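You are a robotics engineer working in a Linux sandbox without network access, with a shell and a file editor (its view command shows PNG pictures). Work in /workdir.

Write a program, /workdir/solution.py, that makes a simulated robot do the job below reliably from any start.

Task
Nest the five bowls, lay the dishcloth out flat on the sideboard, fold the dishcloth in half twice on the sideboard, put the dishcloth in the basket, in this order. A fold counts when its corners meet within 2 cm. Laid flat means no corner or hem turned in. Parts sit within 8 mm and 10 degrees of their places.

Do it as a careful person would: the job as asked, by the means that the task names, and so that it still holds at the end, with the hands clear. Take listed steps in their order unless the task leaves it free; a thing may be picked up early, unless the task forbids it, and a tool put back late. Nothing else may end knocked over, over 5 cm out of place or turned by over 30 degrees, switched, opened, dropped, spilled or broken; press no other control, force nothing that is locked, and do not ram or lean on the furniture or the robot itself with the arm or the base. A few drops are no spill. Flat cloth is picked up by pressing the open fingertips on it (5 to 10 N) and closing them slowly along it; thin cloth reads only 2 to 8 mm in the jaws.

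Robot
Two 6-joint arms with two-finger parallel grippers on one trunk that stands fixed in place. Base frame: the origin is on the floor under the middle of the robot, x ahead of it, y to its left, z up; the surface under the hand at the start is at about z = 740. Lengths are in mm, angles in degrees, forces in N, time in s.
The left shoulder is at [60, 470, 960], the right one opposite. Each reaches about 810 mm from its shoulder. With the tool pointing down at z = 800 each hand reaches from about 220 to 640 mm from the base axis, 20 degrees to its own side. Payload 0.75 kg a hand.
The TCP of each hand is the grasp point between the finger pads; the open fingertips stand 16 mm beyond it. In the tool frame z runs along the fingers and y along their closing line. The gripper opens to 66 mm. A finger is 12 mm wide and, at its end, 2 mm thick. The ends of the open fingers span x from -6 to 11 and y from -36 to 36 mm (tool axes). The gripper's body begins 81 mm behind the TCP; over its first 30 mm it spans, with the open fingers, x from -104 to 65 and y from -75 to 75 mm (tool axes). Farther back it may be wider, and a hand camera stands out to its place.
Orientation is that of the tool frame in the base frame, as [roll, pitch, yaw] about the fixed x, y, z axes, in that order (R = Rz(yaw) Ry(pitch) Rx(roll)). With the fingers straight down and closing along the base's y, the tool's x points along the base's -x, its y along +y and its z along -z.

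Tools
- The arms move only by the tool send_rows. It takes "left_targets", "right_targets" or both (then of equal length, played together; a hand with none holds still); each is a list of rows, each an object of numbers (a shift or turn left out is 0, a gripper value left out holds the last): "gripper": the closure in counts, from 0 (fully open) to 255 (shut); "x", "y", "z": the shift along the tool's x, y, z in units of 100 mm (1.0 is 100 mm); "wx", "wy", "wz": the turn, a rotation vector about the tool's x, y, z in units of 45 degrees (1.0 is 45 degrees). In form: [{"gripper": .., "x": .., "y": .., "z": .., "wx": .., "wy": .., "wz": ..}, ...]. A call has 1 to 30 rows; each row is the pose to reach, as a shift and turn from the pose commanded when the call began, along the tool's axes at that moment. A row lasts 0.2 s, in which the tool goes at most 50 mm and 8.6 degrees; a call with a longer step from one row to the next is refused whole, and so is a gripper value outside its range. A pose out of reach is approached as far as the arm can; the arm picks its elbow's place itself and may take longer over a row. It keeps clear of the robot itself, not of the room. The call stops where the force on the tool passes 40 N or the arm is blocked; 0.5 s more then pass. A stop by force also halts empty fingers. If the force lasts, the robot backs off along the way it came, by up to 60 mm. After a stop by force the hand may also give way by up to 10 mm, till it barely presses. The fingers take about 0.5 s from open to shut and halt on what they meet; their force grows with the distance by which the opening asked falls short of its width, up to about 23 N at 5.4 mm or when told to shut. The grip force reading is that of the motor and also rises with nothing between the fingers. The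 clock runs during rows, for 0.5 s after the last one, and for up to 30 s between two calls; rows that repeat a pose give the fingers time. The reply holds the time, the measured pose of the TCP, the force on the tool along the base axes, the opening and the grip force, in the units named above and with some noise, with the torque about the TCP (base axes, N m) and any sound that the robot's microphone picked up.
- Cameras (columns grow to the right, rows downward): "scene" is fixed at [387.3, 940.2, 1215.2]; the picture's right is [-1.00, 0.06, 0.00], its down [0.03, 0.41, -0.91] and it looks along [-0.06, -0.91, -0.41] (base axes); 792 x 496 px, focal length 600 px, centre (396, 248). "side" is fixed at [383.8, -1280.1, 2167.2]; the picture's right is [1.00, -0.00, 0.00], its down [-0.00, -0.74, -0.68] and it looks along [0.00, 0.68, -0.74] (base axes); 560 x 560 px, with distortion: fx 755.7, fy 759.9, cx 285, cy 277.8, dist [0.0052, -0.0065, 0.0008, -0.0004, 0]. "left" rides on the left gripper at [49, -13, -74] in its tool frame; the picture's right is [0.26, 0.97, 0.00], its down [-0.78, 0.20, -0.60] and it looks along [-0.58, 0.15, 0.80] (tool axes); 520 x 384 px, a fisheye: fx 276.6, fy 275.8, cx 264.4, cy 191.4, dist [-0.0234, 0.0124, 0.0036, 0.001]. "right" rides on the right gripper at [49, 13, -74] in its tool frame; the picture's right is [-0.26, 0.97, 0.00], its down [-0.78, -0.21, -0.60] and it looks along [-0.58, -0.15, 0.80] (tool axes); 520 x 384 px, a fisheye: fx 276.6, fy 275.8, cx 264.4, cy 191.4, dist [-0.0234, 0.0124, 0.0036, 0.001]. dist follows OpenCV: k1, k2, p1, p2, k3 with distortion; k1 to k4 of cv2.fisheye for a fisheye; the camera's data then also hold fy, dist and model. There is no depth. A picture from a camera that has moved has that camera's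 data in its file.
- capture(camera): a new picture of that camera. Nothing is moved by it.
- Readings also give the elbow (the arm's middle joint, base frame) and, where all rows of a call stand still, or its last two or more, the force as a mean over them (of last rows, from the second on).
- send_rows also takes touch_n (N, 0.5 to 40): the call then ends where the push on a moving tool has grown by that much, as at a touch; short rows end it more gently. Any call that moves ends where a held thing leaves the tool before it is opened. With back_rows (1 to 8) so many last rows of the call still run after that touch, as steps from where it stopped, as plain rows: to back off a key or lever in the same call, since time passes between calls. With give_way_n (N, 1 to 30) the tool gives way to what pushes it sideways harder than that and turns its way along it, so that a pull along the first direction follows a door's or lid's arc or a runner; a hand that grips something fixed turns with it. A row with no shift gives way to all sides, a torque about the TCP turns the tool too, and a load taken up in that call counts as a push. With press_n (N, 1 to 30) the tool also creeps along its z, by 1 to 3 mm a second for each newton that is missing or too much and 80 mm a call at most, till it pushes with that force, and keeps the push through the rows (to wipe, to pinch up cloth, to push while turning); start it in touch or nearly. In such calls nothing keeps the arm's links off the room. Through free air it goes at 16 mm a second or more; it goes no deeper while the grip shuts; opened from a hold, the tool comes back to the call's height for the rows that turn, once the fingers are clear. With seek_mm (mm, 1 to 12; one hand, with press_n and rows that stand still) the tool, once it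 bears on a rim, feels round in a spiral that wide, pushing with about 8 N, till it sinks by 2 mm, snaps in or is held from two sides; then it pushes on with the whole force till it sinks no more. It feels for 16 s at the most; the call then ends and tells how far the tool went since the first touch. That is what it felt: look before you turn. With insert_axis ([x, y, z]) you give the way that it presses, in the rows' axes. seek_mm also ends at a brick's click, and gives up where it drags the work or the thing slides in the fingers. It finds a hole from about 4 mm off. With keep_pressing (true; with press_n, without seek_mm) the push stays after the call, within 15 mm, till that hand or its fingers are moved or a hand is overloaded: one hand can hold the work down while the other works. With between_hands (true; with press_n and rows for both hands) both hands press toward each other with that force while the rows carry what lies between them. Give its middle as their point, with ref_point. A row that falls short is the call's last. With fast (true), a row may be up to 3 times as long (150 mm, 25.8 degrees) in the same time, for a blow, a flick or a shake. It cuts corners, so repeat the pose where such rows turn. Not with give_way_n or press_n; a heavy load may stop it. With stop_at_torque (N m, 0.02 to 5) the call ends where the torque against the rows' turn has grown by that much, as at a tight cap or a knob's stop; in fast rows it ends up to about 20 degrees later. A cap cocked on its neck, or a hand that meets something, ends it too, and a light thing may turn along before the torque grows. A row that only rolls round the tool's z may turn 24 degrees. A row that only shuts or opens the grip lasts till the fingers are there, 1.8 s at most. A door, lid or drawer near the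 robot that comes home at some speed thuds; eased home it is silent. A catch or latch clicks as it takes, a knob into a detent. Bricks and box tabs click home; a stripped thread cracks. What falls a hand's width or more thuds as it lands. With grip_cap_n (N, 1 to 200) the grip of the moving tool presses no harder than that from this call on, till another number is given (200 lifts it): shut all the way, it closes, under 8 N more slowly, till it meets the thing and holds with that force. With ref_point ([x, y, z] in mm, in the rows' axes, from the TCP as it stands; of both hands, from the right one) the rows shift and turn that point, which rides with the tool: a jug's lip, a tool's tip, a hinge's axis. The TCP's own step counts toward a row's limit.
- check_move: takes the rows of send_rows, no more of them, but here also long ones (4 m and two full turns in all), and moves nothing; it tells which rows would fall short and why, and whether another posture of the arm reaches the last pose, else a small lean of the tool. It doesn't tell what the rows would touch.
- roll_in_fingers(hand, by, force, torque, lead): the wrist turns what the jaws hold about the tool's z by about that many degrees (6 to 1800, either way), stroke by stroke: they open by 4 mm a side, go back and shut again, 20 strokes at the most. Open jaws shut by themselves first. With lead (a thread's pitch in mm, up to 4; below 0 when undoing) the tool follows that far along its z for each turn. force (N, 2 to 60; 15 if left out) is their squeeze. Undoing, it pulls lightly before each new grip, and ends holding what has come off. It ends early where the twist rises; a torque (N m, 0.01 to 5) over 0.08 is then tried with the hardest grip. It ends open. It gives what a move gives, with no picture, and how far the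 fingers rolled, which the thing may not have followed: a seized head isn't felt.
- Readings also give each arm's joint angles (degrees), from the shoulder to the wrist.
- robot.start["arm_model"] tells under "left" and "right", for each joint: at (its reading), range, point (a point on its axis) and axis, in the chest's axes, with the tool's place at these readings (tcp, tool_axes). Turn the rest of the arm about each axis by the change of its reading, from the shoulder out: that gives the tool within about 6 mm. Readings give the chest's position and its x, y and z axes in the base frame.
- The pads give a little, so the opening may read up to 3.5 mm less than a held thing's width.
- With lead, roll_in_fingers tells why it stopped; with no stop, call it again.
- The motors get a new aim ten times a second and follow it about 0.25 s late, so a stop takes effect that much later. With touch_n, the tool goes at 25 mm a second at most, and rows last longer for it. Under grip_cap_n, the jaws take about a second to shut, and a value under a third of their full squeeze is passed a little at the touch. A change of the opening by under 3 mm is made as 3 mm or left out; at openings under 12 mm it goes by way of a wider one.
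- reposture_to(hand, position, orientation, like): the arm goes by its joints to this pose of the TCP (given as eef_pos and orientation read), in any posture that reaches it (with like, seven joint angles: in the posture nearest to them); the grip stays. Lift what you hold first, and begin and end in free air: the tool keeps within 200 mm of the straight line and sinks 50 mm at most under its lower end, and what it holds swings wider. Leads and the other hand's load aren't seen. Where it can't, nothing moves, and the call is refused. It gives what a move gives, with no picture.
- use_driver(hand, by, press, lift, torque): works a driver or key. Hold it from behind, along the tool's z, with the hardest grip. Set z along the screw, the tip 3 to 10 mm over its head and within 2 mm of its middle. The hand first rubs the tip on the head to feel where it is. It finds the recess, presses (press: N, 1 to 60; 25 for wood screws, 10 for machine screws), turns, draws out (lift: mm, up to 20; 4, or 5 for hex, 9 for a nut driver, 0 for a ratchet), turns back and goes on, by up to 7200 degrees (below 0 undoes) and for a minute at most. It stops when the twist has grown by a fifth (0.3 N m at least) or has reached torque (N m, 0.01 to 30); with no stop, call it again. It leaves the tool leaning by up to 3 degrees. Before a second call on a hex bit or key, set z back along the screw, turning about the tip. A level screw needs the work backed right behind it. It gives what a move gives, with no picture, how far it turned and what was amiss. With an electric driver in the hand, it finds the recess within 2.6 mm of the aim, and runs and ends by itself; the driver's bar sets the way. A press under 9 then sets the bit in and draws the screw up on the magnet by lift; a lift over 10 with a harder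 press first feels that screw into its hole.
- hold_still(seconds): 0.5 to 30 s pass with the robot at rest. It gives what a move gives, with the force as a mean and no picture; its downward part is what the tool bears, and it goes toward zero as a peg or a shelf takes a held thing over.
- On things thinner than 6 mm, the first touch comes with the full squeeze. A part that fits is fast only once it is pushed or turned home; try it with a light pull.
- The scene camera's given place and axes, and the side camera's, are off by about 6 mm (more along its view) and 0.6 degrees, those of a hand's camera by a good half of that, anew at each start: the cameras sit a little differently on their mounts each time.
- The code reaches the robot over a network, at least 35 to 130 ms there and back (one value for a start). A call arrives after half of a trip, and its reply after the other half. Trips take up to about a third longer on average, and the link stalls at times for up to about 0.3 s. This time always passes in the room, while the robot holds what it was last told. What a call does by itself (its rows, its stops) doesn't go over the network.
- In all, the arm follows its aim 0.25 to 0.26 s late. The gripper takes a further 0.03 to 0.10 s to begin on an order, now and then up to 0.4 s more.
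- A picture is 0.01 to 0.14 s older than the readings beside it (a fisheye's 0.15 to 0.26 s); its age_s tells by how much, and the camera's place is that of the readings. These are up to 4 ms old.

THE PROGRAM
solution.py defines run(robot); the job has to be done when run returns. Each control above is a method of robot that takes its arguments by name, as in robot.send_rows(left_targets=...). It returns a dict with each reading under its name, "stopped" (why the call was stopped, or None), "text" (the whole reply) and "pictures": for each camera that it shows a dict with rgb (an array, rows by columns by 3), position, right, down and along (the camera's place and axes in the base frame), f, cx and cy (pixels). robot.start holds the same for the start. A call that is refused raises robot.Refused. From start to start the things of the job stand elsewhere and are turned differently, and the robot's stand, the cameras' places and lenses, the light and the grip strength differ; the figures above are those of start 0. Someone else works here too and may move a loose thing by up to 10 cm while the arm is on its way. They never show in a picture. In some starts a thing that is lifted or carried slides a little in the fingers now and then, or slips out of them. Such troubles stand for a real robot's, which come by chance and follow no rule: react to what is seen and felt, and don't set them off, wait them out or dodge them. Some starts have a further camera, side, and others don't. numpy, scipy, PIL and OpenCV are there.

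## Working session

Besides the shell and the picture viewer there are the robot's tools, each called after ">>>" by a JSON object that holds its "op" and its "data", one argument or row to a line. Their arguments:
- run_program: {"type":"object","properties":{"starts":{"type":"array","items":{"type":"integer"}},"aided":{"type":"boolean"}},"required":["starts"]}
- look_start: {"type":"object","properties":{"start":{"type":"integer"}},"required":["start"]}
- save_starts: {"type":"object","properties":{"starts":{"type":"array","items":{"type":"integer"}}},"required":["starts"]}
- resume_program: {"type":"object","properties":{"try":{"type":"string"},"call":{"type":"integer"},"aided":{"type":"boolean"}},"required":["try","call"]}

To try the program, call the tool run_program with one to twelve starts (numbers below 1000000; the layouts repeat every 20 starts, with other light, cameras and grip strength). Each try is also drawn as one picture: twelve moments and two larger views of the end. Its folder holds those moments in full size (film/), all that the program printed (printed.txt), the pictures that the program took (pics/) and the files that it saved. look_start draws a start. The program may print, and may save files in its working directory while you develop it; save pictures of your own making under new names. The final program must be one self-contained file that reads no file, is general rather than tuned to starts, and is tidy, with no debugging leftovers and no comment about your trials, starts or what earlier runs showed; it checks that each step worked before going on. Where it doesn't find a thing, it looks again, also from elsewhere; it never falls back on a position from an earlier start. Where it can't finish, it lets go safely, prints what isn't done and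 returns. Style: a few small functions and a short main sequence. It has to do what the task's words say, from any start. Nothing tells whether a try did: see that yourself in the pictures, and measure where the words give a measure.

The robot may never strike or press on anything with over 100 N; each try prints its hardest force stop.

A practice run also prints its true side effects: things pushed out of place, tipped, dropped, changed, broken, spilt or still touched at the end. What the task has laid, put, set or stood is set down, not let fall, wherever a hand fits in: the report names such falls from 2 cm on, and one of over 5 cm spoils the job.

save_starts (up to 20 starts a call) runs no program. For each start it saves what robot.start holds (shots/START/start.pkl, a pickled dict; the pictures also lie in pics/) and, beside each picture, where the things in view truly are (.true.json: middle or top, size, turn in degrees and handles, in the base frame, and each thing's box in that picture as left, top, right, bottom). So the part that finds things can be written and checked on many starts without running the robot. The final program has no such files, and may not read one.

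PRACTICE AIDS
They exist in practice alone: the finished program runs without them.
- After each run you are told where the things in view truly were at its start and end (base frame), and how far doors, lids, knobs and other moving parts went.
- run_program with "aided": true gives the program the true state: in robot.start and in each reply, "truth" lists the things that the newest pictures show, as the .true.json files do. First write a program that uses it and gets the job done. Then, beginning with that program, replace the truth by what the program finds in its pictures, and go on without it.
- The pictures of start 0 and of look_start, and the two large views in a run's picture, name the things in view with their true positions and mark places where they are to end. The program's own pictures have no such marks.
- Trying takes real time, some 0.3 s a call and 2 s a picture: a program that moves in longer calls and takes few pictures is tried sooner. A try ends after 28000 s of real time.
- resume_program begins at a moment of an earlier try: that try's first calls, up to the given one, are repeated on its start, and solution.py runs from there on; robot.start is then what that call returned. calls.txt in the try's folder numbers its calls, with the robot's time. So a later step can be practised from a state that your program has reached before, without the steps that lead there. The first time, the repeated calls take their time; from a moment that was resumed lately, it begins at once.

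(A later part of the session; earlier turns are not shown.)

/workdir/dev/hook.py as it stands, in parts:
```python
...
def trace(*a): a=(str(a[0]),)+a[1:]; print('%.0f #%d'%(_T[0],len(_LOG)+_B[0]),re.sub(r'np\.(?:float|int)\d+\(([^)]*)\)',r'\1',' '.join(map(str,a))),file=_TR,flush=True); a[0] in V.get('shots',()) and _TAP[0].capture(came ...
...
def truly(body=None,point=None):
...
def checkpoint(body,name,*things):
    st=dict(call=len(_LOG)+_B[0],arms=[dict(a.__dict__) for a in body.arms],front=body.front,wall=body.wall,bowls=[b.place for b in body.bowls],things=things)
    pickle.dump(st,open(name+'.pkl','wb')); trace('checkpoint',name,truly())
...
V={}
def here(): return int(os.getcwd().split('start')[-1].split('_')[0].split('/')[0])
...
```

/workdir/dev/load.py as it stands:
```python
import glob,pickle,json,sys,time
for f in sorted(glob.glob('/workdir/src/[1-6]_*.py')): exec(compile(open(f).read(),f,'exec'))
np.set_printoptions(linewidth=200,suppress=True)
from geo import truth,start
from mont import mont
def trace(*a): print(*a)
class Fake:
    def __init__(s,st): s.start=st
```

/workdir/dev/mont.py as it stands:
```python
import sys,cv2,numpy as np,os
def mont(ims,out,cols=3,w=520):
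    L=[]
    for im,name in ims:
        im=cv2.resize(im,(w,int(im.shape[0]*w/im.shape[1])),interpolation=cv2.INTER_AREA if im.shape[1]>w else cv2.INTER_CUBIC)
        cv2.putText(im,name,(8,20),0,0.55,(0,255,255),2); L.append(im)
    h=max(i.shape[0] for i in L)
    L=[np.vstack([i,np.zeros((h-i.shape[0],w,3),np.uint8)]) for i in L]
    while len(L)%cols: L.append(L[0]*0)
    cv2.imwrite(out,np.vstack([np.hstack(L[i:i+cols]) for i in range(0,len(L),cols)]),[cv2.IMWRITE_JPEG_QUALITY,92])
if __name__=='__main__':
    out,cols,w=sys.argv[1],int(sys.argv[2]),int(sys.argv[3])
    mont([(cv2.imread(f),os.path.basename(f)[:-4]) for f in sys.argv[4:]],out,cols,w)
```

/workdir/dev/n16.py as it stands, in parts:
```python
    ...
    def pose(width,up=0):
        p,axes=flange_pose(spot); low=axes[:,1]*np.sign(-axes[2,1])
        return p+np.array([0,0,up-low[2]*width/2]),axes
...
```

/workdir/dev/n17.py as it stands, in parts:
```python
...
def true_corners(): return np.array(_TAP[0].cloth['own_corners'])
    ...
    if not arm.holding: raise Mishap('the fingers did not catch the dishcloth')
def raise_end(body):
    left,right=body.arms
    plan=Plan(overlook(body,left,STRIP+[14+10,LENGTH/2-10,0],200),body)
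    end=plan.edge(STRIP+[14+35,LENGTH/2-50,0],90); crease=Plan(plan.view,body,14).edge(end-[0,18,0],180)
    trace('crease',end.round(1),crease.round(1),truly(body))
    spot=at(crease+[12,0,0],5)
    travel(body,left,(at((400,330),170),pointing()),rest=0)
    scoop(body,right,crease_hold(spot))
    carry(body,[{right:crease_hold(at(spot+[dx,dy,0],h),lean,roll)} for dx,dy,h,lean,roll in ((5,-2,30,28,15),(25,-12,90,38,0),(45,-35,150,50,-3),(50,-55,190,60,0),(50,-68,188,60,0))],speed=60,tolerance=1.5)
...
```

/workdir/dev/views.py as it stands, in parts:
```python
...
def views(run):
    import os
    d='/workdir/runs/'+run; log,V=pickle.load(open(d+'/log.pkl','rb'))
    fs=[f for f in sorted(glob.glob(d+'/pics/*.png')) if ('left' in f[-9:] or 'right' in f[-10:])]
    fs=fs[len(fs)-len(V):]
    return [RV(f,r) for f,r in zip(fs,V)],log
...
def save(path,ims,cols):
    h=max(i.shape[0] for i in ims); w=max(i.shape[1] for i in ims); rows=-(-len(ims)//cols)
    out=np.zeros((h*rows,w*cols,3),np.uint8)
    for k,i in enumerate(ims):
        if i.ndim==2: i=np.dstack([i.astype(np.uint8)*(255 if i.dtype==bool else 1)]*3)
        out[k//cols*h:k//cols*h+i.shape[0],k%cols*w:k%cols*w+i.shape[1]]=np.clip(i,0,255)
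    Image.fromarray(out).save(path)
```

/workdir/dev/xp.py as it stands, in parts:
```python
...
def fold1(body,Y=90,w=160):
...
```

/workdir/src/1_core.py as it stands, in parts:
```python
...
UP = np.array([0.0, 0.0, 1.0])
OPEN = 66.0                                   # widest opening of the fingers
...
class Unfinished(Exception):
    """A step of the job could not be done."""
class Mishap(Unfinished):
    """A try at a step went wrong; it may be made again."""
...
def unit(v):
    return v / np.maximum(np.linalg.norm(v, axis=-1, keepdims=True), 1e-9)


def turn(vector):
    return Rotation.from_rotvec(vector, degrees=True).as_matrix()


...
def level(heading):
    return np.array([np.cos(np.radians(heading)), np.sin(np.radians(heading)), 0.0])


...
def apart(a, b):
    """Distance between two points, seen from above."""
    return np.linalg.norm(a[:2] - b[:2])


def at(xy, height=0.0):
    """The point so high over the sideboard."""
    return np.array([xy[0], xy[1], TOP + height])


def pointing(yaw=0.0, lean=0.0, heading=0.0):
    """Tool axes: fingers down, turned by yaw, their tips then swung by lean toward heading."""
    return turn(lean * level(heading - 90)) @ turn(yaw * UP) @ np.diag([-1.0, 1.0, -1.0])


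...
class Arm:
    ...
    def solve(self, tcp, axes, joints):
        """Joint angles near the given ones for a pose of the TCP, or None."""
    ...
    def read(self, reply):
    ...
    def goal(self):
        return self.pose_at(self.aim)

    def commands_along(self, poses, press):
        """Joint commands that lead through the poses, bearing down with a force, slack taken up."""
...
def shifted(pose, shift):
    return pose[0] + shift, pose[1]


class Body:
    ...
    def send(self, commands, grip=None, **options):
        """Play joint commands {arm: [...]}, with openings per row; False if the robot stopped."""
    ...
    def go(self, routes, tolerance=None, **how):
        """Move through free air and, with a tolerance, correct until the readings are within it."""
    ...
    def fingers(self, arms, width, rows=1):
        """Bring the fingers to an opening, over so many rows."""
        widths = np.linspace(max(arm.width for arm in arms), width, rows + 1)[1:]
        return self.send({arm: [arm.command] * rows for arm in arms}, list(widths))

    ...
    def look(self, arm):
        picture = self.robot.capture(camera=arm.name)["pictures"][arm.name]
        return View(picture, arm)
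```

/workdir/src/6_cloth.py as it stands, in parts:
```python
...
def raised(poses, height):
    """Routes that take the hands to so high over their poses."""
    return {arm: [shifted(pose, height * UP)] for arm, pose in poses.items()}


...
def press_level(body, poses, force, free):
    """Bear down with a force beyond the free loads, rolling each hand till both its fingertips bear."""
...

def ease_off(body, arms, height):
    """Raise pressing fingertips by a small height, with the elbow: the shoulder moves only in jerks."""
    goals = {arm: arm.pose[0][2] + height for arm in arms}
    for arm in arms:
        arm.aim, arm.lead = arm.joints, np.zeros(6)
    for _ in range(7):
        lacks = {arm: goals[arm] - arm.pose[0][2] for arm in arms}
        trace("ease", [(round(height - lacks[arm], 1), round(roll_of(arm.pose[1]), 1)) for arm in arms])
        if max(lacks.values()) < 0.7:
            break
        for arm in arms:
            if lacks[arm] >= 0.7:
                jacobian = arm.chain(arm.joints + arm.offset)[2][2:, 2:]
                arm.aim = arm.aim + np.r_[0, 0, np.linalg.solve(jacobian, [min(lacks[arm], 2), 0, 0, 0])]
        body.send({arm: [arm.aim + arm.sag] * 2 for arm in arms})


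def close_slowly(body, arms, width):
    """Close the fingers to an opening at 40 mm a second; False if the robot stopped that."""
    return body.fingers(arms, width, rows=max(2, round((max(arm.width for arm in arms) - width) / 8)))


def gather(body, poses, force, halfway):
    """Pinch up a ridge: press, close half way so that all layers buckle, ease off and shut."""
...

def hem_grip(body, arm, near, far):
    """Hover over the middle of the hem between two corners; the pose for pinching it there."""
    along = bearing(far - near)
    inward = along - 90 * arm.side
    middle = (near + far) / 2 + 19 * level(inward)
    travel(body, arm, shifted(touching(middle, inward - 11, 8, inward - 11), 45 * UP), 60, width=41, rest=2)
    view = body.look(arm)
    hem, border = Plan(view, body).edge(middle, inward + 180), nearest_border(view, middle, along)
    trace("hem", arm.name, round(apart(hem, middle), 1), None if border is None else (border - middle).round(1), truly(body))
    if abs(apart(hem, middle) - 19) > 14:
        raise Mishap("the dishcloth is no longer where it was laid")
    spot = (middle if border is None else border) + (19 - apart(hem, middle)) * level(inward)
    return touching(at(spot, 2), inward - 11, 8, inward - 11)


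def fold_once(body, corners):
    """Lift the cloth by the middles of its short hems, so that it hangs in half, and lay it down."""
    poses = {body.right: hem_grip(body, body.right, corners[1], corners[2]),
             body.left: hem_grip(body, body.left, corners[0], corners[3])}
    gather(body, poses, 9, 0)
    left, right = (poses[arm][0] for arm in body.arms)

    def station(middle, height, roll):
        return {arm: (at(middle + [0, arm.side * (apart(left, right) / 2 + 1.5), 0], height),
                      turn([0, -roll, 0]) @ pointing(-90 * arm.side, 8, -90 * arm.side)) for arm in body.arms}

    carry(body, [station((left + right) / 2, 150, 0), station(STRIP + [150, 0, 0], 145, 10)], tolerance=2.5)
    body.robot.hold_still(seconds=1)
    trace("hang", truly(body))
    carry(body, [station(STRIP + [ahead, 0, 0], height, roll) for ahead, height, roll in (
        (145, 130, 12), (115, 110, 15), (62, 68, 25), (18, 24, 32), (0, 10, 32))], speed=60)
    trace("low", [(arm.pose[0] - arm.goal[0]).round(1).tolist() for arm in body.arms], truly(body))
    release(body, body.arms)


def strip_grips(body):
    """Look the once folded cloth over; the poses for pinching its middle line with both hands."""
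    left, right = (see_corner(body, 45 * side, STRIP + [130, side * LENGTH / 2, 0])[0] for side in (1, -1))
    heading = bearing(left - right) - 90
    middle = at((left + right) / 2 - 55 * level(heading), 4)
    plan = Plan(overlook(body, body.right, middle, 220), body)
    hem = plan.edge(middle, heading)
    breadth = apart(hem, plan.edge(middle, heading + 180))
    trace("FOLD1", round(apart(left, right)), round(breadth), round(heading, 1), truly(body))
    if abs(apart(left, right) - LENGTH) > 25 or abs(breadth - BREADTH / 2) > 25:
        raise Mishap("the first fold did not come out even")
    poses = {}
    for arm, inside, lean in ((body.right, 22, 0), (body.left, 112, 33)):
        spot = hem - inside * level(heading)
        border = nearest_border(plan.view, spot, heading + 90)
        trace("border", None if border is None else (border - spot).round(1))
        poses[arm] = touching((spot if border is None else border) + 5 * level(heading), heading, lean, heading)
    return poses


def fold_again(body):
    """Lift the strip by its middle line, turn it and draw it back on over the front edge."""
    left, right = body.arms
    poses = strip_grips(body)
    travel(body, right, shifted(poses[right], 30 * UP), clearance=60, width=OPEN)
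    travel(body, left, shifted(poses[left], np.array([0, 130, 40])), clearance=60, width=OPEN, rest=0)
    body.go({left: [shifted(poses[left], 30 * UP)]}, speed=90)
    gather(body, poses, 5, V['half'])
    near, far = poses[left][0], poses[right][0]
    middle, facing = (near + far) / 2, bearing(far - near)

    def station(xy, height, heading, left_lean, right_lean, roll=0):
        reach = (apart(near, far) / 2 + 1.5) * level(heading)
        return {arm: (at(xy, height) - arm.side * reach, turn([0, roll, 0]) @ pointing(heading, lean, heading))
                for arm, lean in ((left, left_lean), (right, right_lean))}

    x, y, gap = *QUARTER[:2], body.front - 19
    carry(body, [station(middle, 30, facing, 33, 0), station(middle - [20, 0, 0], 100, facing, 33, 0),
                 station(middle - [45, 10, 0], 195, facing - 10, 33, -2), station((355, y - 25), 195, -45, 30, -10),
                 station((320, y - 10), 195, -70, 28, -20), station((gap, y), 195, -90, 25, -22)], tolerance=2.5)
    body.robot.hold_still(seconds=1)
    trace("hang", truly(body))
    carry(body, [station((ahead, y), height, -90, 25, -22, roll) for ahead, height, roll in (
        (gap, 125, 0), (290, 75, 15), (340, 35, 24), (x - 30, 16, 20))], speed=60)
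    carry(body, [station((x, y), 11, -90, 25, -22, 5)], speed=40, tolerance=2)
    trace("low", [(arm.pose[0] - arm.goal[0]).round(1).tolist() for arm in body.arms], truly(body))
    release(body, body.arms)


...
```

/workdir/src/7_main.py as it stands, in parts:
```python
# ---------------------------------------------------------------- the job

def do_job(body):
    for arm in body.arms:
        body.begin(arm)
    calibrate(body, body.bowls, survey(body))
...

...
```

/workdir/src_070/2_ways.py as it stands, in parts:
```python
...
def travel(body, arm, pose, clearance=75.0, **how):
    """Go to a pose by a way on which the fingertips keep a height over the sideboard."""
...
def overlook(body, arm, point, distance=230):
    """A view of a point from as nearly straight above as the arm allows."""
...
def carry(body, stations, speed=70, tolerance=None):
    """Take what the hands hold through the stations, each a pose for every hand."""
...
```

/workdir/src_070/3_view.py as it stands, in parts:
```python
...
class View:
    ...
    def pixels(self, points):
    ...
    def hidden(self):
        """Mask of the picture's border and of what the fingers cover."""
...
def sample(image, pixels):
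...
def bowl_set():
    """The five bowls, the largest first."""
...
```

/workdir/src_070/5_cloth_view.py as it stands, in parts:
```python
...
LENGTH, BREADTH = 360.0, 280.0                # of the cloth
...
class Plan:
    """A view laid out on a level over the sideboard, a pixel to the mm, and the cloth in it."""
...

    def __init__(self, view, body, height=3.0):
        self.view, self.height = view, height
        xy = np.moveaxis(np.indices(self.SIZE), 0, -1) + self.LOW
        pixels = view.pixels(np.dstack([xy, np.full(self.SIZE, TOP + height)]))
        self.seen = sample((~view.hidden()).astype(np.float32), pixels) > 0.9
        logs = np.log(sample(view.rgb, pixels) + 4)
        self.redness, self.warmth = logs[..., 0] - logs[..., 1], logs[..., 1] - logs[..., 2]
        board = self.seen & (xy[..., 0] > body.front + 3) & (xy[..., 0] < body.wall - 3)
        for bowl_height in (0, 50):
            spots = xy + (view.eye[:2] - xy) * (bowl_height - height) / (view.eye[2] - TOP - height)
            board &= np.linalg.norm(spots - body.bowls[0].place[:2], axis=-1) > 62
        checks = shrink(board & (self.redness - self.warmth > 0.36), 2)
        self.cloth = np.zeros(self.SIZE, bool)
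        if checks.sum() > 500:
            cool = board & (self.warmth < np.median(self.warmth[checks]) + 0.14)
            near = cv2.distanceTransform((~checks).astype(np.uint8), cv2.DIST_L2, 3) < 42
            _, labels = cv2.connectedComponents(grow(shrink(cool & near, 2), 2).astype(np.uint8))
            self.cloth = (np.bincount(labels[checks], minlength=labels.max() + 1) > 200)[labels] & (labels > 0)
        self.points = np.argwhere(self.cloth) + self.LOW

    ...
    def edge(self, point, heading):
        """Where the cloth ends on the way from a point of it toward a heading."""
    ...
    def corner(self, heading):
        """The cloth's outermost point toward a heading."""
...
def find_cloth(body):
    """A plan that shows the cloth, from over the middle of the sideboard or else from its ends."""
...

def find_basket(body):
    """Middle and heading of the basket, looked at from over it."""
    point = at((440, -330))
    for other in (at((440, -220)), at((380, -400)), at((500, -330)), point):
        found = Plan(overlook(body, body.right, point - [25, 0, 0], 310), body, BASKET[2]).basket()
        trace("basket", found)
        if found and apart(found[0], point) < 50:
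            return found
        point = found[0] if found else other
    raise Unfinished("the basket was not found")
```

View /workdir/v/a.jpg

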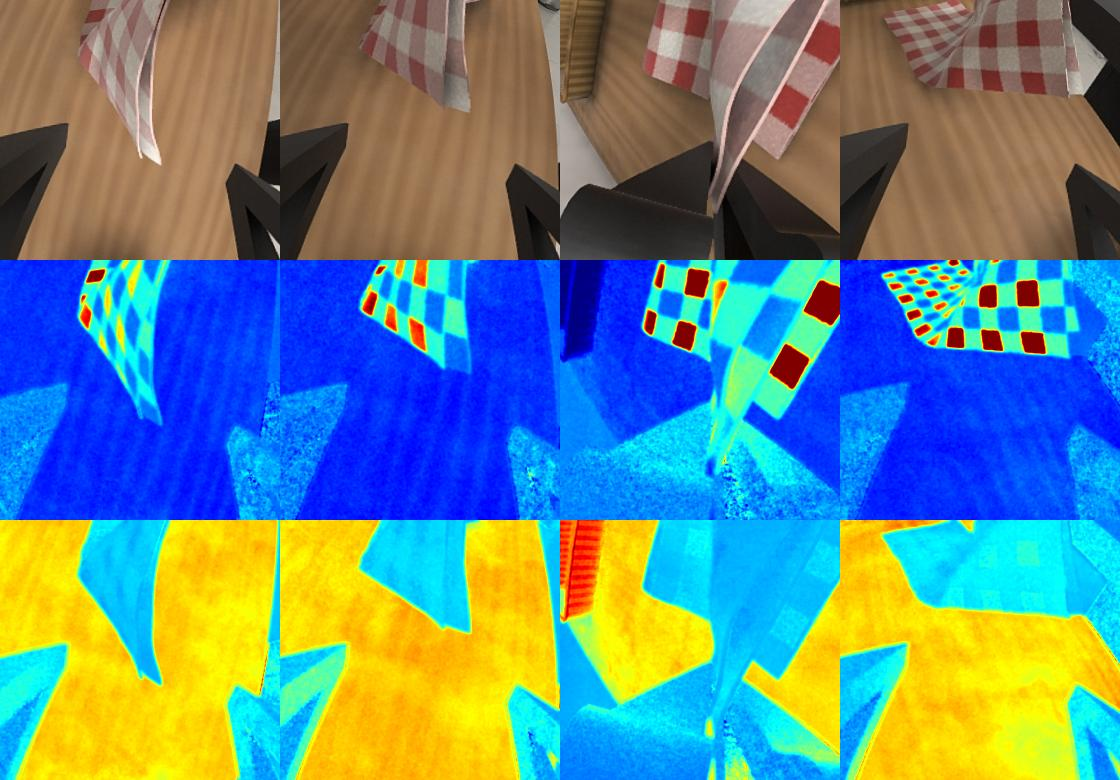

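```bash
cd /workdir && cat dev/views.py && cat src/4_bowls.py && cat runs/088_start115/trace.txt | cut -c1-220 && ls runs | tail -30
```

```text
"""load the views of a run: views(run) -> list of View-like"""
from load import *
from PIL import Image
class RV(View):
    def __init__(s,path,rec):
        pic=json.load(open(path[:-4]+'.json')); pic=pic.get('camera_data',pic); pic['rgb']=np.array(Image.open(path).convert('RGB'))
        s.path=path; s.raw=pic['rgb']; s.rec=rec
        class A: pass
        a=A(); a.joints=rec[2]; a.width=rec[3]; a.name=rec[1]; a.side=1 if rec[1]=='left' else -1
        View.__init__(s,pic,a)
    def place(s): s.eye,s.axes,s.tool=s.rec[4:7]
def views(run):
    import os
    d='/workdir/runs/'+run; log,V=pickle.load(open(d+'/log.pkl','rb'))
    fs=[f for f in sorted(glob.glob(d+'/pics/*.png')) if ('left' in f[-9:] or 'right' in f[-10:])]
    fs=fs[len(fs)-len(V):]
    return [RV(f,r) for f,r in zip(fs,V)],log
def topview(v,x0=240,x1=650,y0=-300,y1=200,h=1,res=1.0,img=None):
    X,Y=np.meshgrid(np.arange(x1,x0,-res),np.arange(y1,y0,-res),indexing='ij')
    P=np.stack([X,Y,np.full(X.shape,TOP+h)],-1)
    return sample(v.raw if img is None else img,v.pixels(P))
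def save(path,ims,cols):
    h=max(i.shape[0] for i in ims); w=max(i.shape[1] for i in ims); rows=-(-len(ims)//cols)
    out=np.zeros((h*rows,w*cols,3),np.uint8)
    for k,i in enumerate(ims):
        if i.ndim==2: i=np.dstack([i.astype(np.uint8)*(255 if i.dtype==bool else 1)]*3)
        out[k//cols*h:k//cols*h+i.shape[0],k%cols*w:k%cols*w+i.shape[1]]=np.clip(i,0,255)
    Image.fromarray(out).save(path)
# ---------------------------------------------------------------- nesting the bowls

BITE = 11.0                                   # how far the fingertips go down a bowl's wall
CARRY = 62.0                                  # height of a carried bowl's foot: over all the rims
NARROWING = np.geomspace(12, 0.8, 10)
WATCH = at((380, -90), 170), pointing(90, 32, 90)     # from here the right hand sees the bowls
NEST_Y = 320.0                                # with the nest this far left, the cloth can be spread


def find_bowl(view, bowl, bowls, within=130):
    """Update the bowl's place from a view; False if it does not show there, standing upright."""
    sights, weights = bowl.sightings(view, bowls, within)
    if len(sights) < 18:
        return False
    height = bowl.place[2] - TOP
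    middle = view.on_level(bowl.blob(view, within).mean(0), height + 0.7 * bowl.height)
    best, best_count = None, 0
    for start in (bowl.place, middle):
        xy = fit(lambda xy: bowl.misses(view, sights, at(xy, height)) * weights,
                 start[:2], (60, 60), NARROWING)
        count = (abs(bowl.misses(view, sights, at(xy, height))) < 2.5).sum()
        if count > best_count:
            best, best_count = xy, count
    span = bowl.rim / np.linalg.norm(middle - view.eye) * view.focal[0]
    if best_count < max(0.45 * len(sights), 0.4 * span):
        return False
    bowl.place = at(best, height)
    return True


def search_bowl(body, bowl):
    """Look for a bowl from over its last place, then from over other parts of the sideboard."""
    bowl.place = at(bowl.place)
    for point in (bowl.place, at((400, 330)), at((520, 300)), at((480, 150)), at((360, 150))):
        view = overlook(body, body.left, point + 25 * UP, 270)
        for other in body.bowls:
            if other is not bowl and other.place[2] == TOP:
                find_bowl(view, other, body.bowls)
        if find_bowl(view, bowl, body.bowls, 250):
            return
    raise Unfinished(f"the {bowl.name} bowl was not found standing upright")


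def rim_grip(bowl, foot, side, flip, lean):
    """Pose of the fingers astride the bowl's wall, at the heading that side names."""
    out = level(side)
    down, across = -unit(UP + bowl.flare * out), flip * unit(out - bowl.flare * UP)
    axes = np.column_stack([np.cross(across, down), across, down]) @ turn([0, lean, 0])
    return foot + UP * (bowl.height - BITE) + out * (bowl.rim - 1.3 - bowl.flare * BITE), axes


def grip_cost(body, bowl, foot, side, flip, lean):
    """How awkward a grip is for the left arm."""
    pose = rim_grip(bowl, foot, side, flip, lean)
    facing = abs(bearing(-pose[1][:, 0]))
    if body.room(pose) < 8 or facing > 125:
        return np.inf
    ease = min(body.left.ease(pose), body.left.ease(shifted(pose, CARRY * UP)))
    return (np.inf if ease < 0 else max(0, 25 - ease) + max(0, 30 - body.room(pose))
            + 0.2 * abs(lean) + 0.02 * facing)


def plan_grip(body, bowl):
    """Choose a grip (side, flip, lean) that suits both the bowl's place and the nest's."""
    def crowding(side):
        finger = bowl.place + level(side) * (bowl.rim + 12)
        gap = min(apart(other.place, finger) - other.rim for other in body.bowls if other is not bowl)
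        return 3 * max(0, 22 - gap)

    plans, sides = [], range(0, 360, 15)
    for flip in (-1, 1):
        for lean in (0, -12, 12, -24, 24):
            puts = np.array([grip_cost(body, bowl, body.bowls[0].place, side, flip, lean) for side in sides])
            for side in sides:
                cost = grip_cost(body, bowl, bowl.place, side, flip, lean) + crowding(side)
                plans.append((cost + (puts + swing_cost(np.array(sides) - side)).min(), side, flip, lean))
    if not np.isfinite(min(plans)[0]):
        raise Unfinished(f"the {bowl.name} bowl is out of reach")
    return min(plans)[1:]


def swing_cost(degrees):
    swing = abs((degrees + 180) % 360 - 180)
    return np.where(swing <= 90, 0.05 * swing, np.inf)


def pick_bowl(body, bowl):
    """Line up over a bowl, take it by its rim and lift it; the grip that holds it."""
    arm = body.left
    for _ in range(5):
        planned, grip = bowl.place, plan_grip(body, bowl)
        lift = UP * (68 + BITE - bowl.height)
        travel(body, arm, shifted(rim_grip(bowl, planned, *grip), lift), width=OPEN, tolerance=2.5, rest=2)
        if not find_bowl(body.look(arm), bowl, body.bowls):
            search_bowl(body, bowl)
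        elif apart(bowl.place, planned) < 12:
            break
        trace("MOVED", bowl.name, planned.round(), bowl.place.round())
    else:
        raise Unfinished(f"the {bowl.name} bowl could not be lined up")
    trace("pick", bowl.name, bowl.place.round(1), (bowl.place - planned).round(1), grip)
    pose = rim_grip(bowl, bowl.place, *grip)
    body.fingers([arm], 22)
    body.go({arm: [shifted(pose, 22 * unit(UP + bowl.flare * level(grip[0]))), pose]}, speed=70, tolerance=1.2)
    body.fingers([arm], 0, rows=4)
    carry(body, [{arm: shifted(pose, CARRY * UP)}], speed=90)
    return grip


def follow_nest(body, view):
    """If a view shows that the nest has been moved, note its new place and return True."""
    base = body.bowls[0]
    before = base.place
    if not find_bowl(view, base, body.bowls) or apart(base.place, before) < 10:
        trace("watch", (base.place - before).round(1))
        base.place = before
        return False
    trace("NEST MOVED", before.round(), base.place.round())
    for bowl in body.bowls[1:]:
        if bowl.place[2] > TOP:
            bowl.place = bowl.place + base.place - before
    return True


def lower_into_nest(body, bowl, grip):
    """Carry the held bowl over the nest, which the other hand's camera watches, and set it in."""
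    arm, base, host = body.left, body.bowls[0], body.bowls[body.bowls.index(bowl) - 1]
    for _ in range(4):
        put = min(range(0, 360, 15), key=lambda side: (
            grip_cost(body, bowl, base.place, side, *grip[1:]) + swing_cost(side - grip[0])))
        carry(body, [{arm: rim_grip(bowl, at(base.place, CARRY), put, *grip[1:])}], speed=130, tolerance=2)
        if not follow_nest(body, body.look(body.right)):
            break
    middle, seat = (host.place + base.place) / 2 + level(put), base.height - bowl.height
    carry(body, [{arm: rim_grip(bowl, at(middle, seat + 26), put, *grip[1:])}], speed=80, tolerance=1.2)
    trace("held", bowl.name, 11)
    body.go({arm: [rim_grip(bowl, at(middle, seat + 11), put, *grip[1:])]}, speed=40)
    body.fingers([arm], 8, rows=3)
    body.go({arm: [shifted(arm.goal, 22 * unit(UP + bowl.flare * level(put)))]}, speed=60, rest=0)


def is_nested(body, bowl):
    """Look whether the bowl sits upright in the middle of the nest."""
    base, before = body.bowls[0], bowl.place
    for distance in (190, 250):
        view = overlook(body, body.left, at(base.place, 50), distance)
        bowl.place = at(base.place, base.height - bowl.height)
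        if find_bowl(view, bowl, body.bowls, 60) and apart(bowl.place, base.place) < 9:
            trace("nested", bowl.name, (bowl.place - base.place).round(1))
            return True
        trace("NOT NESTED", bowl.name, (bowl.place - base.place).round(1))
        bowl.place = before
        follow_nest(body, view)
    return False


def nest_bowls(body):
    for bowl in body.bowls[1:]:
        for _ in range(4):
            try:
                travel(body, body.right, WATCH, rest=0)
                lower_into_nest(body, bowl, pick_bowl(body, bowl))
            except Mishap as why:
                trace("MISHAP", why)
                bowl.place = at(body.left.pose[0])
                let_go(body, [body.left])
            if is_nested(body, bowl):
                break
            search_bowl(body, bowl)
        else:
            raise Unfinished(f"the {bowl.name} bowl could not be nested")


def make_room(body):
    """Push the nest to the left, cradled between the open fingertips, till the cloth has room."""
    arm, base = body.left, body.bowls[0]

    def cradle(foot_y, height):
        return at((base.place[0], foot_y - 44), height), pointing(90, 24, 90)

    for _ in range(3):
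        if base.place[1] > NEST_Y - 25:
            return
        travel(body, arm, cradle(base.place[1] - 22, 75), width=OPEN, rest=2)
        if follow_nest(body, body.look(arm)):
            continue
        body.go({arm: [cradle(base.place[1] - 16, 18)]}, speed=70, tolerance=2)
        body.go({arm: [cradle(NEST_Y, 18)]}, speed=40, rest=2)
        body.go({arm: [cradle(NEST_Y - 20, 22), cradle(NEST_Y - 25, 80)]}, speed=70)
        view = overlook(body, arm, at((base.place[0], NEST_Y), 50), 250)
        for bowl in body.bowls:
            bowl.place = np.array([bowl.place[0], NEST_Y, bowl.place[2]])
        follow_nest(body, view)
    raise Unfinished("the nest could not be pushed aside to make room for the cloth")


0 #0 /workdir/runs/088_start115 1798260004.9293036
366 #251 crease [387. 131. 740.] [340. 113. 740.] | GAPS [6, -3, 1] [2, 3, 1] NL [474, 135, 741] NR [475, -225, 741] top 757 open 0.51
380 #261 scooped 2.2 [0.7 1.8 3.6] | GAPS [-2, -1, 2] [2, 3, 1] NL [474, 135, 741] NR [475, -224, 741] top 757 open 0.50
394 #272 hanging [[-22.8, 75.2, -95.1], [-9.8, 73.2, -100.1]]
395 #274 hanging [[-21.8, 75.2, -94.1], [-9.8, 74.2, -99.1]]
402 #278 in 2.5 [-1.2  0.5 -2.8] [[25.7, 11.0], [16.7, 12.9]] | GAPS [4, -6, -7] [1, 2, 1] NL [389, 123, 836] NR [482, -178, 741] top 948 open 0.29
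409 #284 spread 110 -19 | GAPS [1, -9, -3] [2, 1, 1] NL [479, 92, 982] NR [470, -112, 741] top 990 open 0.29
415 #288 hang [ 351.  195. 1098.] [ 459.  195. 1097.] | GAPS [2, -8, -4] [-4, -19, -6] NL [471, 212, 1115] NR [487, 208, 772] top 1115 open 0.07
415 #289 checkpoint hang | GAPS [3, -8, -4] [-5, -16, -5] NL [471, 212, 1115] NR [487, 206, 771] top 1115 open 0.07
425 #295 z | GAPS [1, -9, -3] [1, 0, -2] NL [472, -70, 932] NR [477, 71, 743] top 939 open 0.28
434 #301 hover [461.  74. 804.] | SPREAD 81.5 at [475, 78, 779] [[-5, 16, 38], [3, -12, -36], [4, -12, -38], [-1, 8, 35]] top 817 open 0.25
440 #308 z [463.  49. 774.] | SPREAD 46.2 at [477, 65, 764] [[-3, 3, 23], [1, 1, -21], [1, 1, -23], [0, -4, 21]] top 796 open 0.23
444 #313 low [464.  50. 755.] | SPREAD 28.9 at [476, 64, 755] [[0, 6, 14], [-1, -2, -12], [-1, -2, -14], [2, -2, 11]] top 791 open 0.23
446 #317 open | SPREAD 26.0 at [474, 68, 752] [[1, 6, 12], [0, -2, -10], [1, -4, -12], [-2, 0, 10]] top 793 open 0.23
449 #318 out | SPREAD 33.1 at [468, 78, 744] [[-6, 16, -3], [7, -14, -1], [8, -14, -3], [-10, 10, 8]] top 794 open 0.24
456 #320 checkpoint fold2 | SPREAD 48.7 at [467, 86, 744] [[-7, 25, -2], [8, -21, 0], [9, -21, -2], [-9, 18, 6]] top 793 open 0.25
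463 #323 basket (array([ 437., -357.,  740.]), 0)
466 #325 QUARTER [403.   6.] [178. 153.] 89 20803 | SPREAD 48.7 at [467, 86, 744] [[-7, 25, -2], [8, -21, 0], [9, -21, -2], [-9, 18, 6]] top 793 open 0.25
466 #326 crease2 [401. -77. 740.] -91.4
477 #335 scooped 10.5 [3.2 1.7 4.1] | SPREAD 43.7 at [468, 84, 744] [[-6, 22, -3], [8, -19, -1], [8, -19, -3], [-10, 17, 8]] top 790 open 0.25
486 #341 rim | SPREAD 59.0 at [489, -147, 742] [[-13, 29, -1], [12, -23, 1], [13, -24, -1], [-11, 19, 1]] top 834 open 0.23
491 #345 rim | SPREAD 44.4 at [496, -264, 761] [[0, 14, 19], [2, -11, -14], [4, -13, -16], [-4, 11, 10]] top 791 open 0.25
493 #347 low | SPREAD 47.2 at [491, -274, 752] [[-4, 22, 12], [4, -18, -6], [6, -20, -6], [-6, 16, 0]] top 778 open 0.28
498 #352 QUARTER [ 425. -352.] [144. 203.] 5 25025 | SPREAD 47.2 at [491, -274, 751] [[-4, 22, 13], [4, -18, -5], [6, -20, -6], [-5, 16, -1]] top 775 open 0.29
070_start113
070_start114
070_start115
070_start116
070_start117
070_start118
070_start119
070_start120
070_start121
070_start122
070_start123
071_start122
072_start115
073_start115
074_start0
075_start0
076_start117
076_start118
077_start115
078_start115
079_start115
080_start115
081_start115
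082_start115
083_start115
084_start115
085_start115
086_start115
087_start115
088_start115
```

```bash
cd /workdir/dev && cat load.py | head -20; cat > t12.py <<'E'
from views import *
for s in range(112,124):
    vs,log=views('070_start%d'%s)
    v=[v for v in vs if v.arm.name=='left'][-3]
    lg=np.log(v.rgb+4); red,warm=lg[...,0]-lg[...,1],lg[...,1]-lg[...,2]
    ok=~v.hidden(); t=red-warm
    wood=ok&(warm>np.percentile(warm[ok],85))
    chk=ok&(t>0.36)
    print(s,'wood tint %.2f warm %.2f | checks tint %.2f warm %.2f'%(np.median(t[wood]),np.median(warm[wood]),np.median(t[chk]),np.median(warm[chk])), np.percentile(t[ok&(warm<np.median(warm[chk])+0.1)],(10,25,50,70)).round(2))
E
python3 t12.py
```

```text
import glob,pickle,json,sys,time
for f in sorted(glob.glob('/workdir/src/[1-6]_*.py')): exec(compile(open(f).read(),f,'exec'))
np.set_printoptions(linewidth=200,suppress=True)
from geo import truth,start
from mont import mont
def trace(*a): print(*a)
class Fake:
    def __init__(s,st): s.start=st
112 wood tint -0.09 warm 0.43 | checks tint 0.81 warm 0.11 [0.01 0.03 0.04 0.05]
113 wood tint -0.07 warm 0.33 | checks tint 0.76 warm 0.06 [0.01 0.01 0.02 0.03]
114 wood tint -0.07 warm 0.37 | checks tint 0.74 warm 0.11 [-0.02 -0.    0.01  0.02]
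115 wood tint -0.07 warm 0.34 | checks tint 0.75 warm 0.08 [0.01 0.02 0.02 0.03]
116 wood tint -0.08 warm 0.30 | checks tint 0.75 warm 0.04 [-0.    0.01  0.01  0.02]
117 wood tint -0.08 warm 0.41 | checks tint 0.76 warm 0.15 [-0.    0.01  0.01  0.02]
118 wood tint -0.03 warm 0.37 | checks tint 0.77 warm 0.10 [0.06 0.06 0.07 0.07]
119 wood tint -0.07 warm 0.41 | checks tint 0.76 warm 0.14 [0.01 0.02 0.04 0.07]
120 wood tint -0.12 warm 0.44 | checks tint 0.75 warm 0.17 [-0.04 -0.02 -0.01  0.  ]
121 wood tint -0.18 warm 0.49 | checks tint 0.71 warm 0.19 [-0.04 -0.02 -0.01 -0.  ]
122 wood tint -0.05 warm 0.36 | checks tint 0.77 warm 0.08 [0.03 0.04 0.05 0.06]
123 wood tint -0.04 warm 0.36 | checks tint 0.78 warm 0.07 [0.03 0.04 0.05 0.06]
```

```bash
cd /workdir && cp -r src src_088 && python3 - <<'E'
import re
p='src/5_cloth_view.py'; s=open(p).read()
s=s.replace("def __init__(self, view, body, height=3.0):","def __init__(self, view, body, height=3.0, red=0.36):")
s=s.replace("self.redness - self.warmth > 0.36), 2)","self.redness - self.warmth > red), 2)")
open(p,'w').write(s)
E
cd dev && cat > t11.py <<'E'
from views import *
class B: pass
ims=[]
for run in ('088_start115','087_start115'):
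  vs,log=views(run)
  st=pickle.load(open('/workdir/runs/070_start115/fold1.pkl','rb'))
  body=B(); body.front,body.wall=st['front'],st['wall']; body.bowls=bowl_set(); body.bowls[0].place=st['bowls'][0]
  print([(v.path[-13:-4],v.rec[0]) for v in vs])
  if run[:3]!='088': continue
  rays=[]
  for v in vs:
    n=v.path[-12:]
    if n in ('311_left.png','313_left.png'):
        p=Plan(v,body,0,0.11); c=p.corner(90); rays.append((v.eye,unit(c-v.eye))); print(n,v.eye.round(),c.round(),len(p.points))
        ims.append(p.cloth[50:450,400:850])
    if n in ('343_left.png','349_left.png'):
        p=Plan(v,body,3); print(n,v.eye.round(),[p.corner(h).round() for h in (30,45,60)],len(p.points))
        ims.append(np.where(p.cloth[...,None],sample(v.raw,v.pixels(np.dstack([np.moveaxis(np.indices(p.SIZE),0,-1)+p.LOW,np.full(p.SIZE,743.)]))),0)[50:450,400:850])
  A=sum(np.eye(3)-np.outer(d,d) for e,d in rays); b=sum((np.eye(3)-np.outer(d,d))@e for e,d in rays)
  print(np.linalg.solve(A,b))
save('/workdir/v/a.jpg',ims,2)
E
python3 t11.py
```

```text
[('/289_left', 2), ('297_right', 10), ('302_right', 14), ('/311_left', 23), ('/313_left', 25), ('/319_left', 30), ('/343_left', 54), ('/349_left', 60), ('/355_left', 66), ('356_right', 67), ('363_right', 74), ('365_right', 76), ('373_right', 84), ('377_right', 88), ('392_right', 103)]
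311_left.png [ 409.  129. 1009.] [362. 118. 740.] 10038
313_left.png [410. 203. 951.] [375.  58. 740.] 14602
343_left.png [412. 137. 872.] [array([476.,  67., 743.]), array([475.,  69., 743.]), array([473.,  70., 743.])] 13948
349_left.png [415. 111. 843.] [array([466.,  69., 743.]), array([465.,  70., 743.]), array([464.,  71., 743.])] 12910
[384.46674248 122.25318757 834.21170048]
[]
```

```bash
cd /workdir && python3 - <<'E'
p='src/6_cloth.py'; s=open(p).read()
a=s.index("def ease_off("); b=s.index("def close_slowly(")
s=s[:a]+s[b:]
a=s.index("def close_slowly("); b=s.index("def hem_grip(")
s=s[:a]+'''def shut_slowly(body, arms):
    """Shut the fingers at 40 mm a second."""
    for _ in range(3):
        if body.fingers(arms, 0, rows=max(2, round(max(arm.width for arm in arms) / 8))):
            break


def check_hold(arms):
    if not all(arm.holding for arm in arms):
        raise Mishap("the fingers did not catch the dishcloth")


def pinch(body, poses, force):
    """Press the open fingertips on flat cloth and close them along it."""
    arms = list(poses)
    body.go(raised(poses, 14), speed=80, tolerance=1.2)
    body.go(raised(poses, 4), speed=30)
    free = {arm: arm.load for arm in arms}
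    for _ in range(3):
        press_level(body, poses, force, free)
        body.fingers(arms, 0, rows=max(2, round(max(arm.width for arm in arms) / 8)))
        if max(arm.width for arm in arms) < 6:
            break
    trace("closed", [(arm.width, round(arm.load - free[arm], 1)) for arm in arms], truly(body))
    check_hold(arms)


def scoop(body, arm, pose, opening=44):
    """Close on a crease from its side, the lower fingertip staying down on the sideboard."""
    def opened(width, height=0):
        return shifted(pose, (height + abs(pose[1][2, 1]) * width / 2) * UP)

    travel(body, arm, opened(opening, 40), clearance=70, width=opening, rest=0)
    body.go({arm: [opened(opening, 12)]}, speed=60, tolerance=1.2)
    body.go({arm: [opened(opening)]}, speed=30, tolerance=1.5)
    widths = np.linspace(opening, 0, 7)[1:]
    commands, arm.aim, arm.lead = arm.commands_along([opened(width) for width in widths], 0)
    body.send({arm: commands}, list(widths))
    shut_slowly(body, [arm])
    trace("scooped", arm.width, (arm.pose[0] - pose[0]).round(1), truly(body))
    check_hold([arm])


def release(body, arms):
    """Open the fingers a little and draw them back along themselves."""
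    body.fingers(arms, 18)
    body.go({arm: [shifted(arm.goal, -55 * arm.goal[1][:, 2])] for arm in arms}, speed=60, rest=0)


# ---------------------------------------------------------------- the first fold

STRIP = at((352, -50))                        # where the hands lay down the first crease


'''+s[b:]
s=s.replace("    gather(body, poses, 9, 0)\n","    pinch(body, poses, 9)\n")
a=s.index("def strip_grips(")
s=s[:a]+'''# ---------------------------------------------------------------- the second fold

ASIDE = at((400, 330), 170), pointing()       # where the left hand waits
INSET = np.array([15.0, 19.0, 0.0])           # from the left fingertips to the corner that they hold


def crease_hold(point, lean=25, roll=25):
    """Right hand on the first crease: its tips swung along it by lean, and toward the hems by roll."""
    return point, turn([lean, 0, 0]) @ turn([0, -roll, 0]) @ pointing(90)


def corner_hold(point, dip=38, roll=90):
    """Left hand at the strip's end, closing sideways at roll 0 and from above and below at roll 90."""
    return point, pointing(-90, 90 - dip, -90) @ turn([0, 0, 180 + roll])


def raise_end(body):
    """Take the strip by the left end of its crease and raise that, so that the corners stand out."""
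    left, right = body.arms
    middle = check_fold(find_cloth(body), (BREADTH / 2, LENGTH))[0]
    plan = Plan(overlook(body, left, middle + [-35, LENGTH / 2 - 10, 0], 200), body)
    end = plan.edge(middle + [-20, LENGTH / 2 - 50, 0], 90)
    spot = at(Plan(plan.view, body, 14).edge(end - [0, 18, 0], 180) + [12, 0, 0], 5)
    trace("crease", end.round(1), spot.round(1), truly(body))
    travel(body, left, ASIDE, rest=0)
    scoop(body, right, crease_hold(spot))
    carry(body, [{right: crease_hold(at(spot + [x, y, 0], height), lean, roll)} for x, y, height, lean, roll in (
        (5, -2, 30, 28, 15), (25, -12, 90, 38, 0), (45, -35, 150, 50, -3), (50, -55, 190, 60, 0),
        (50, -68, 188, 60, 0))], speed=60, tolerance=1.5)


def raised_corner(body):
    """The corners that stand out from the raised end, where two lines of sight to them cross."""
    arm, top = body.left, body.right.pose[0]
    weights, moments = np.zeros((3, 3)), np.zeros(3)
    for offset, dip in (((-10, 75, -25), 58), ((-10, 115, -75), 38)):
        travel(body, arm, corner_hold(top + offset, dip, 0), clearance=150 * (dip > 50), width=OPEN, rest=2)
        plan = Plan(body.look(arm), body, 0, red=0.11)
        if len(plan.points) < 1000:
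            raise Mishap("the raised end of the dishcloth was not seen")
        sight = unit(plan.corner(90) - plan.view.eye)
        across = np.eye(3) - np.outer(sight, sight)
        weights, moments = weights + across, moments + across @ plan.view.eye
    corner = np.linalg.solve(weights, moments)
    trace("hanging", (corner - top).round(1), round(np.linalg.norm(corner - top)), (true_corners()[[0, 3]] - corner).round(1).tolist())
    if abs(np.linalg.norm(corner - top) - 125) > 25:
        raise Mishap("the corners of the dishcloth do not stand out")
    return corner


def take_corner(body):
    """Take the raised corners by their faces and spread the end level between the hands; its span."""
    left, right = body.arms
    top, corner = right.pose[0], raised_corner(body)
    axes = corner_hold(corner, roll=0)[1]
    grip = corner + axes @ [INSET[0], 0, INSET[1]] + [3, 0, 0]
    body.go({left: [(grip - 30 * axes[:, 2], axes)]}, speed=60, rest=0)
    body.go({left: [(grip, axes)]}, speed=40, tolerance=1.5)
    shut_slowly(body, [left])
    trace("in", left.width, (left.pose[0] - grip).round(1), ((true_corners()[[0, 3]] - left.pose[0]) @ -axes[:, [0, 2]]).round(1).tolist(), truly(body))
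    check_hold([left])
    span = np.linalg.norm(grip - top)

    def station(roll):
        point = top + roll * np.array([-0.5, 0.3, 0.5])
        way = np.cos(np.radians(roll)) * unit(grip - top) + np.sin(np.radians(roll)) * level(0)
        return {right: crease_hold(point, 60 + roll / 9, roll / 9), left: corner_hold(point + span * way, roll=roll)}

    carry(body, [station(roll) for roll in (20, 40, 60, 75, 90)], speed=60)
    trace("spread", round(span), truly(body))
    return span


def lay_over(body, span):
    """Hang the strip, lay its lower half down and bring the held end back over it; the quarter's middle."""
    left, right = body.arms

    def station(y, height, lean, dip=38, roll=5, x=350 + span):
        point = at((x, y), height)
        return {right: crease_hold(point + [-span, 3, 8], lean, roll), left: corner_hold(point, dip)}

    carry(body, [station(130, 290, 85, 45), station(195, 336, 95, 48)], speed=80, tolerance=2)
    trace("hang", right.pose[0].round(), left.pose[0].round(), truly(body))
    checkpoint(body, "hang", span)
    carry(body, [station(*each) for each in ((125, 316, 95, 48), (55, 296, 95, 48), (15, 270, 92, 46),
                                             (-25, 235, 90, 44), (-60, 195, 85, 42), (-80, V['H'], 80))])
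    trace("turn", left.pose[0].round(), truly(body))
    carry(body, [station(152 * np.sin(np.radians(angle)) - 74, 135 * np.cos(np.radians(angle)) + 12, lean, roll=roll)
                 for angle, lean, roll in ((15, 68, 0), (35, 52, -3), (55, 38, 0), (67, 32, 6))], speed=60, tolerance=1.5)
    plan = Plan(body.look(left), body)
    base = plan.corner(45)
    trace("hover", left.pose[0].round(), base.round(), (true_corners()[[1, 2]] - base)[:, :2].round().tolist(), truly(body))
    x, y, _ = base - INSET + [0, V['over'], 0]
    carry(body, [station(y - 2, 35, 26, roll=12, x=x)], speed=50, tolerance=1.5)
    carry(body, [station(y, 14, 25, roll=15, x=x)], speed=40, tolerance=1.5)
    trace("low", left.pose[0].round(), truly(body))
    body.go({left: [shifted(left.goal, 3 * UP)]}, width=10, rest=3)
    body.go({left: [shifted(left.goal, [0, back, up]) for back, up in ((22, 2), (40, 20), (50, 70))]}, speed=40)
    trace("out", truly(body))
    release(body, [right])
    travel(body, left, ASIDE, rest=0)
    return at(base - [BREADTH / 4, LENGTH / 4, 0])


# ---------------------------------------------------------------- putting it in the basket

def put_in_basket(body, point):
    """Take the quarter near a point by its crease and draw it over the basket's rim."""
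    arm = body.right
    basket, turned = find_basket(body)
    plan = Plan(overlook(body, arm, point - [20, 10, 0], 280), body, 5)
    middle, heading = check_fold(plan, (BREADTH / 2, LENGTH / 2))
    crease = Plan(plan.view, body, 14).edge(middle, heading - 90)
    spot, entry = at(crease + 12 * level(heading + 90), 5), basket + 150 * level(turned + 90)

    def hold(point, height, heading, lean):
        return at(point, height), pointing(heading, lean, heading + 90)

    scoop(body, arm, hold(spot, 5, heading, 30))
    way = [hold(crease, 25, heading, 35), hold((spot + entry) / 2 + [12, 0, 0], 50, turned, 35)]
    way += [hold(basket + ahead * level(turned - 90) + [aside, 0, 0], height, turned, lean)
            for ahead, aside, height, lean in ((-150, 8, 78, 30), (-70, 5, 78, 30), (0, 0, 68, 22),
                                               (48, 0, 38, 8), (72, 0, 14, 0))]
    carry(body, [{arm: pose} for pose in way[:-1]], speed=50, tolerance=3)
    trace("rim", truly(body))
    carry(body, [{arm: way[-1]}], speed=50)
    release(body, [arm])
    middle = check_fold(Plan(overlook(body, arm, basket - [20, 10, 0], 280), body, 12), (BREADTH / 2, LENGTH / 2))[0]
    if apart(middle, basket) > 35:
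        raise Unfinished("the dishcloth is not wholly in the basket")
'''
open(p,'w').write(s)
p='src/5_cloth_view.py'; s=open(p).read()
s=s.replace("def find_basket(body):",'''def check_fold(plan, size):
    """Middle and heading of the folded cloth in a plan, if its outline has the size that it should."""
    if len(plan.points) < 5000:
        raise Mishap("the folded dishcloth is not where it was laid")
    middle, sides, angle = cv2.minAreaRect(plan.points.astype(np.float32))
    trace("OUTLINE", np.round(middle), np.round(sides), round(angle), len(plan.points), truly())
    if abs(np.sort(sides) - size).max() > 30:
        raise Mishap("a fold did not come out even")
    return at(middle), (angle + 45) % 90 - 45


def find_basket(body):''')
open(p,'w').write(s)
p='src/7_main.py'; s=open(p).read()
s=s.replace('''    fold_again(body)
    checkpoint(body, "fold2")
    put_in_basket(body)''','''    raise_end(body)
    quarter = lay_over(body, take_corner(body))
    checkpoint(body, "fold2", quarter)
    put_in_basket(body, quarter)''')
open(p,'w').write(s)
E
echo "def true_corners(): return np.array(_TAP[0].cloth['own_corners']) if _TAP[0].cloth else np.zeros((4,3))" >> dev/hook.py
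cat > dev/n1.py <<'E'
def vary(robot):
    k=here()
    V.update(H=[140,147,154][k%3],over=[0,4][k//3%2],shots=('hang','turn','hover','low','OUTLINE'))
    trace('V',V)
E
sh dev/build.sh n1.py; cd dev; python3 - <<'E'
from load import *
axes=corner_hold(np.zeros(3),roll=0)[1]; print(axes.round(2), axes@[15,0,19], -19*np.array([0,.79,.61])-15*np.array([0,.61,-.79]))
print(pointing(-91.4+90,30,-91.4+180).round(2))
E
```

```text
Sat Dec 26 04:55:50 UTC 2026
[[ 0.   -1.    0.  ]
 [-0.62 -0.   -0.79]
 [ 0.79  0.   -0.62]] [  0.         -24.20712645   0.12259327] [ -0.   -24.16   0.26]
[[-1.    0.02  0.01]
 [ 0.02  0.87  0.5 ]
 [ 0.    0.5  -0.87]]
```

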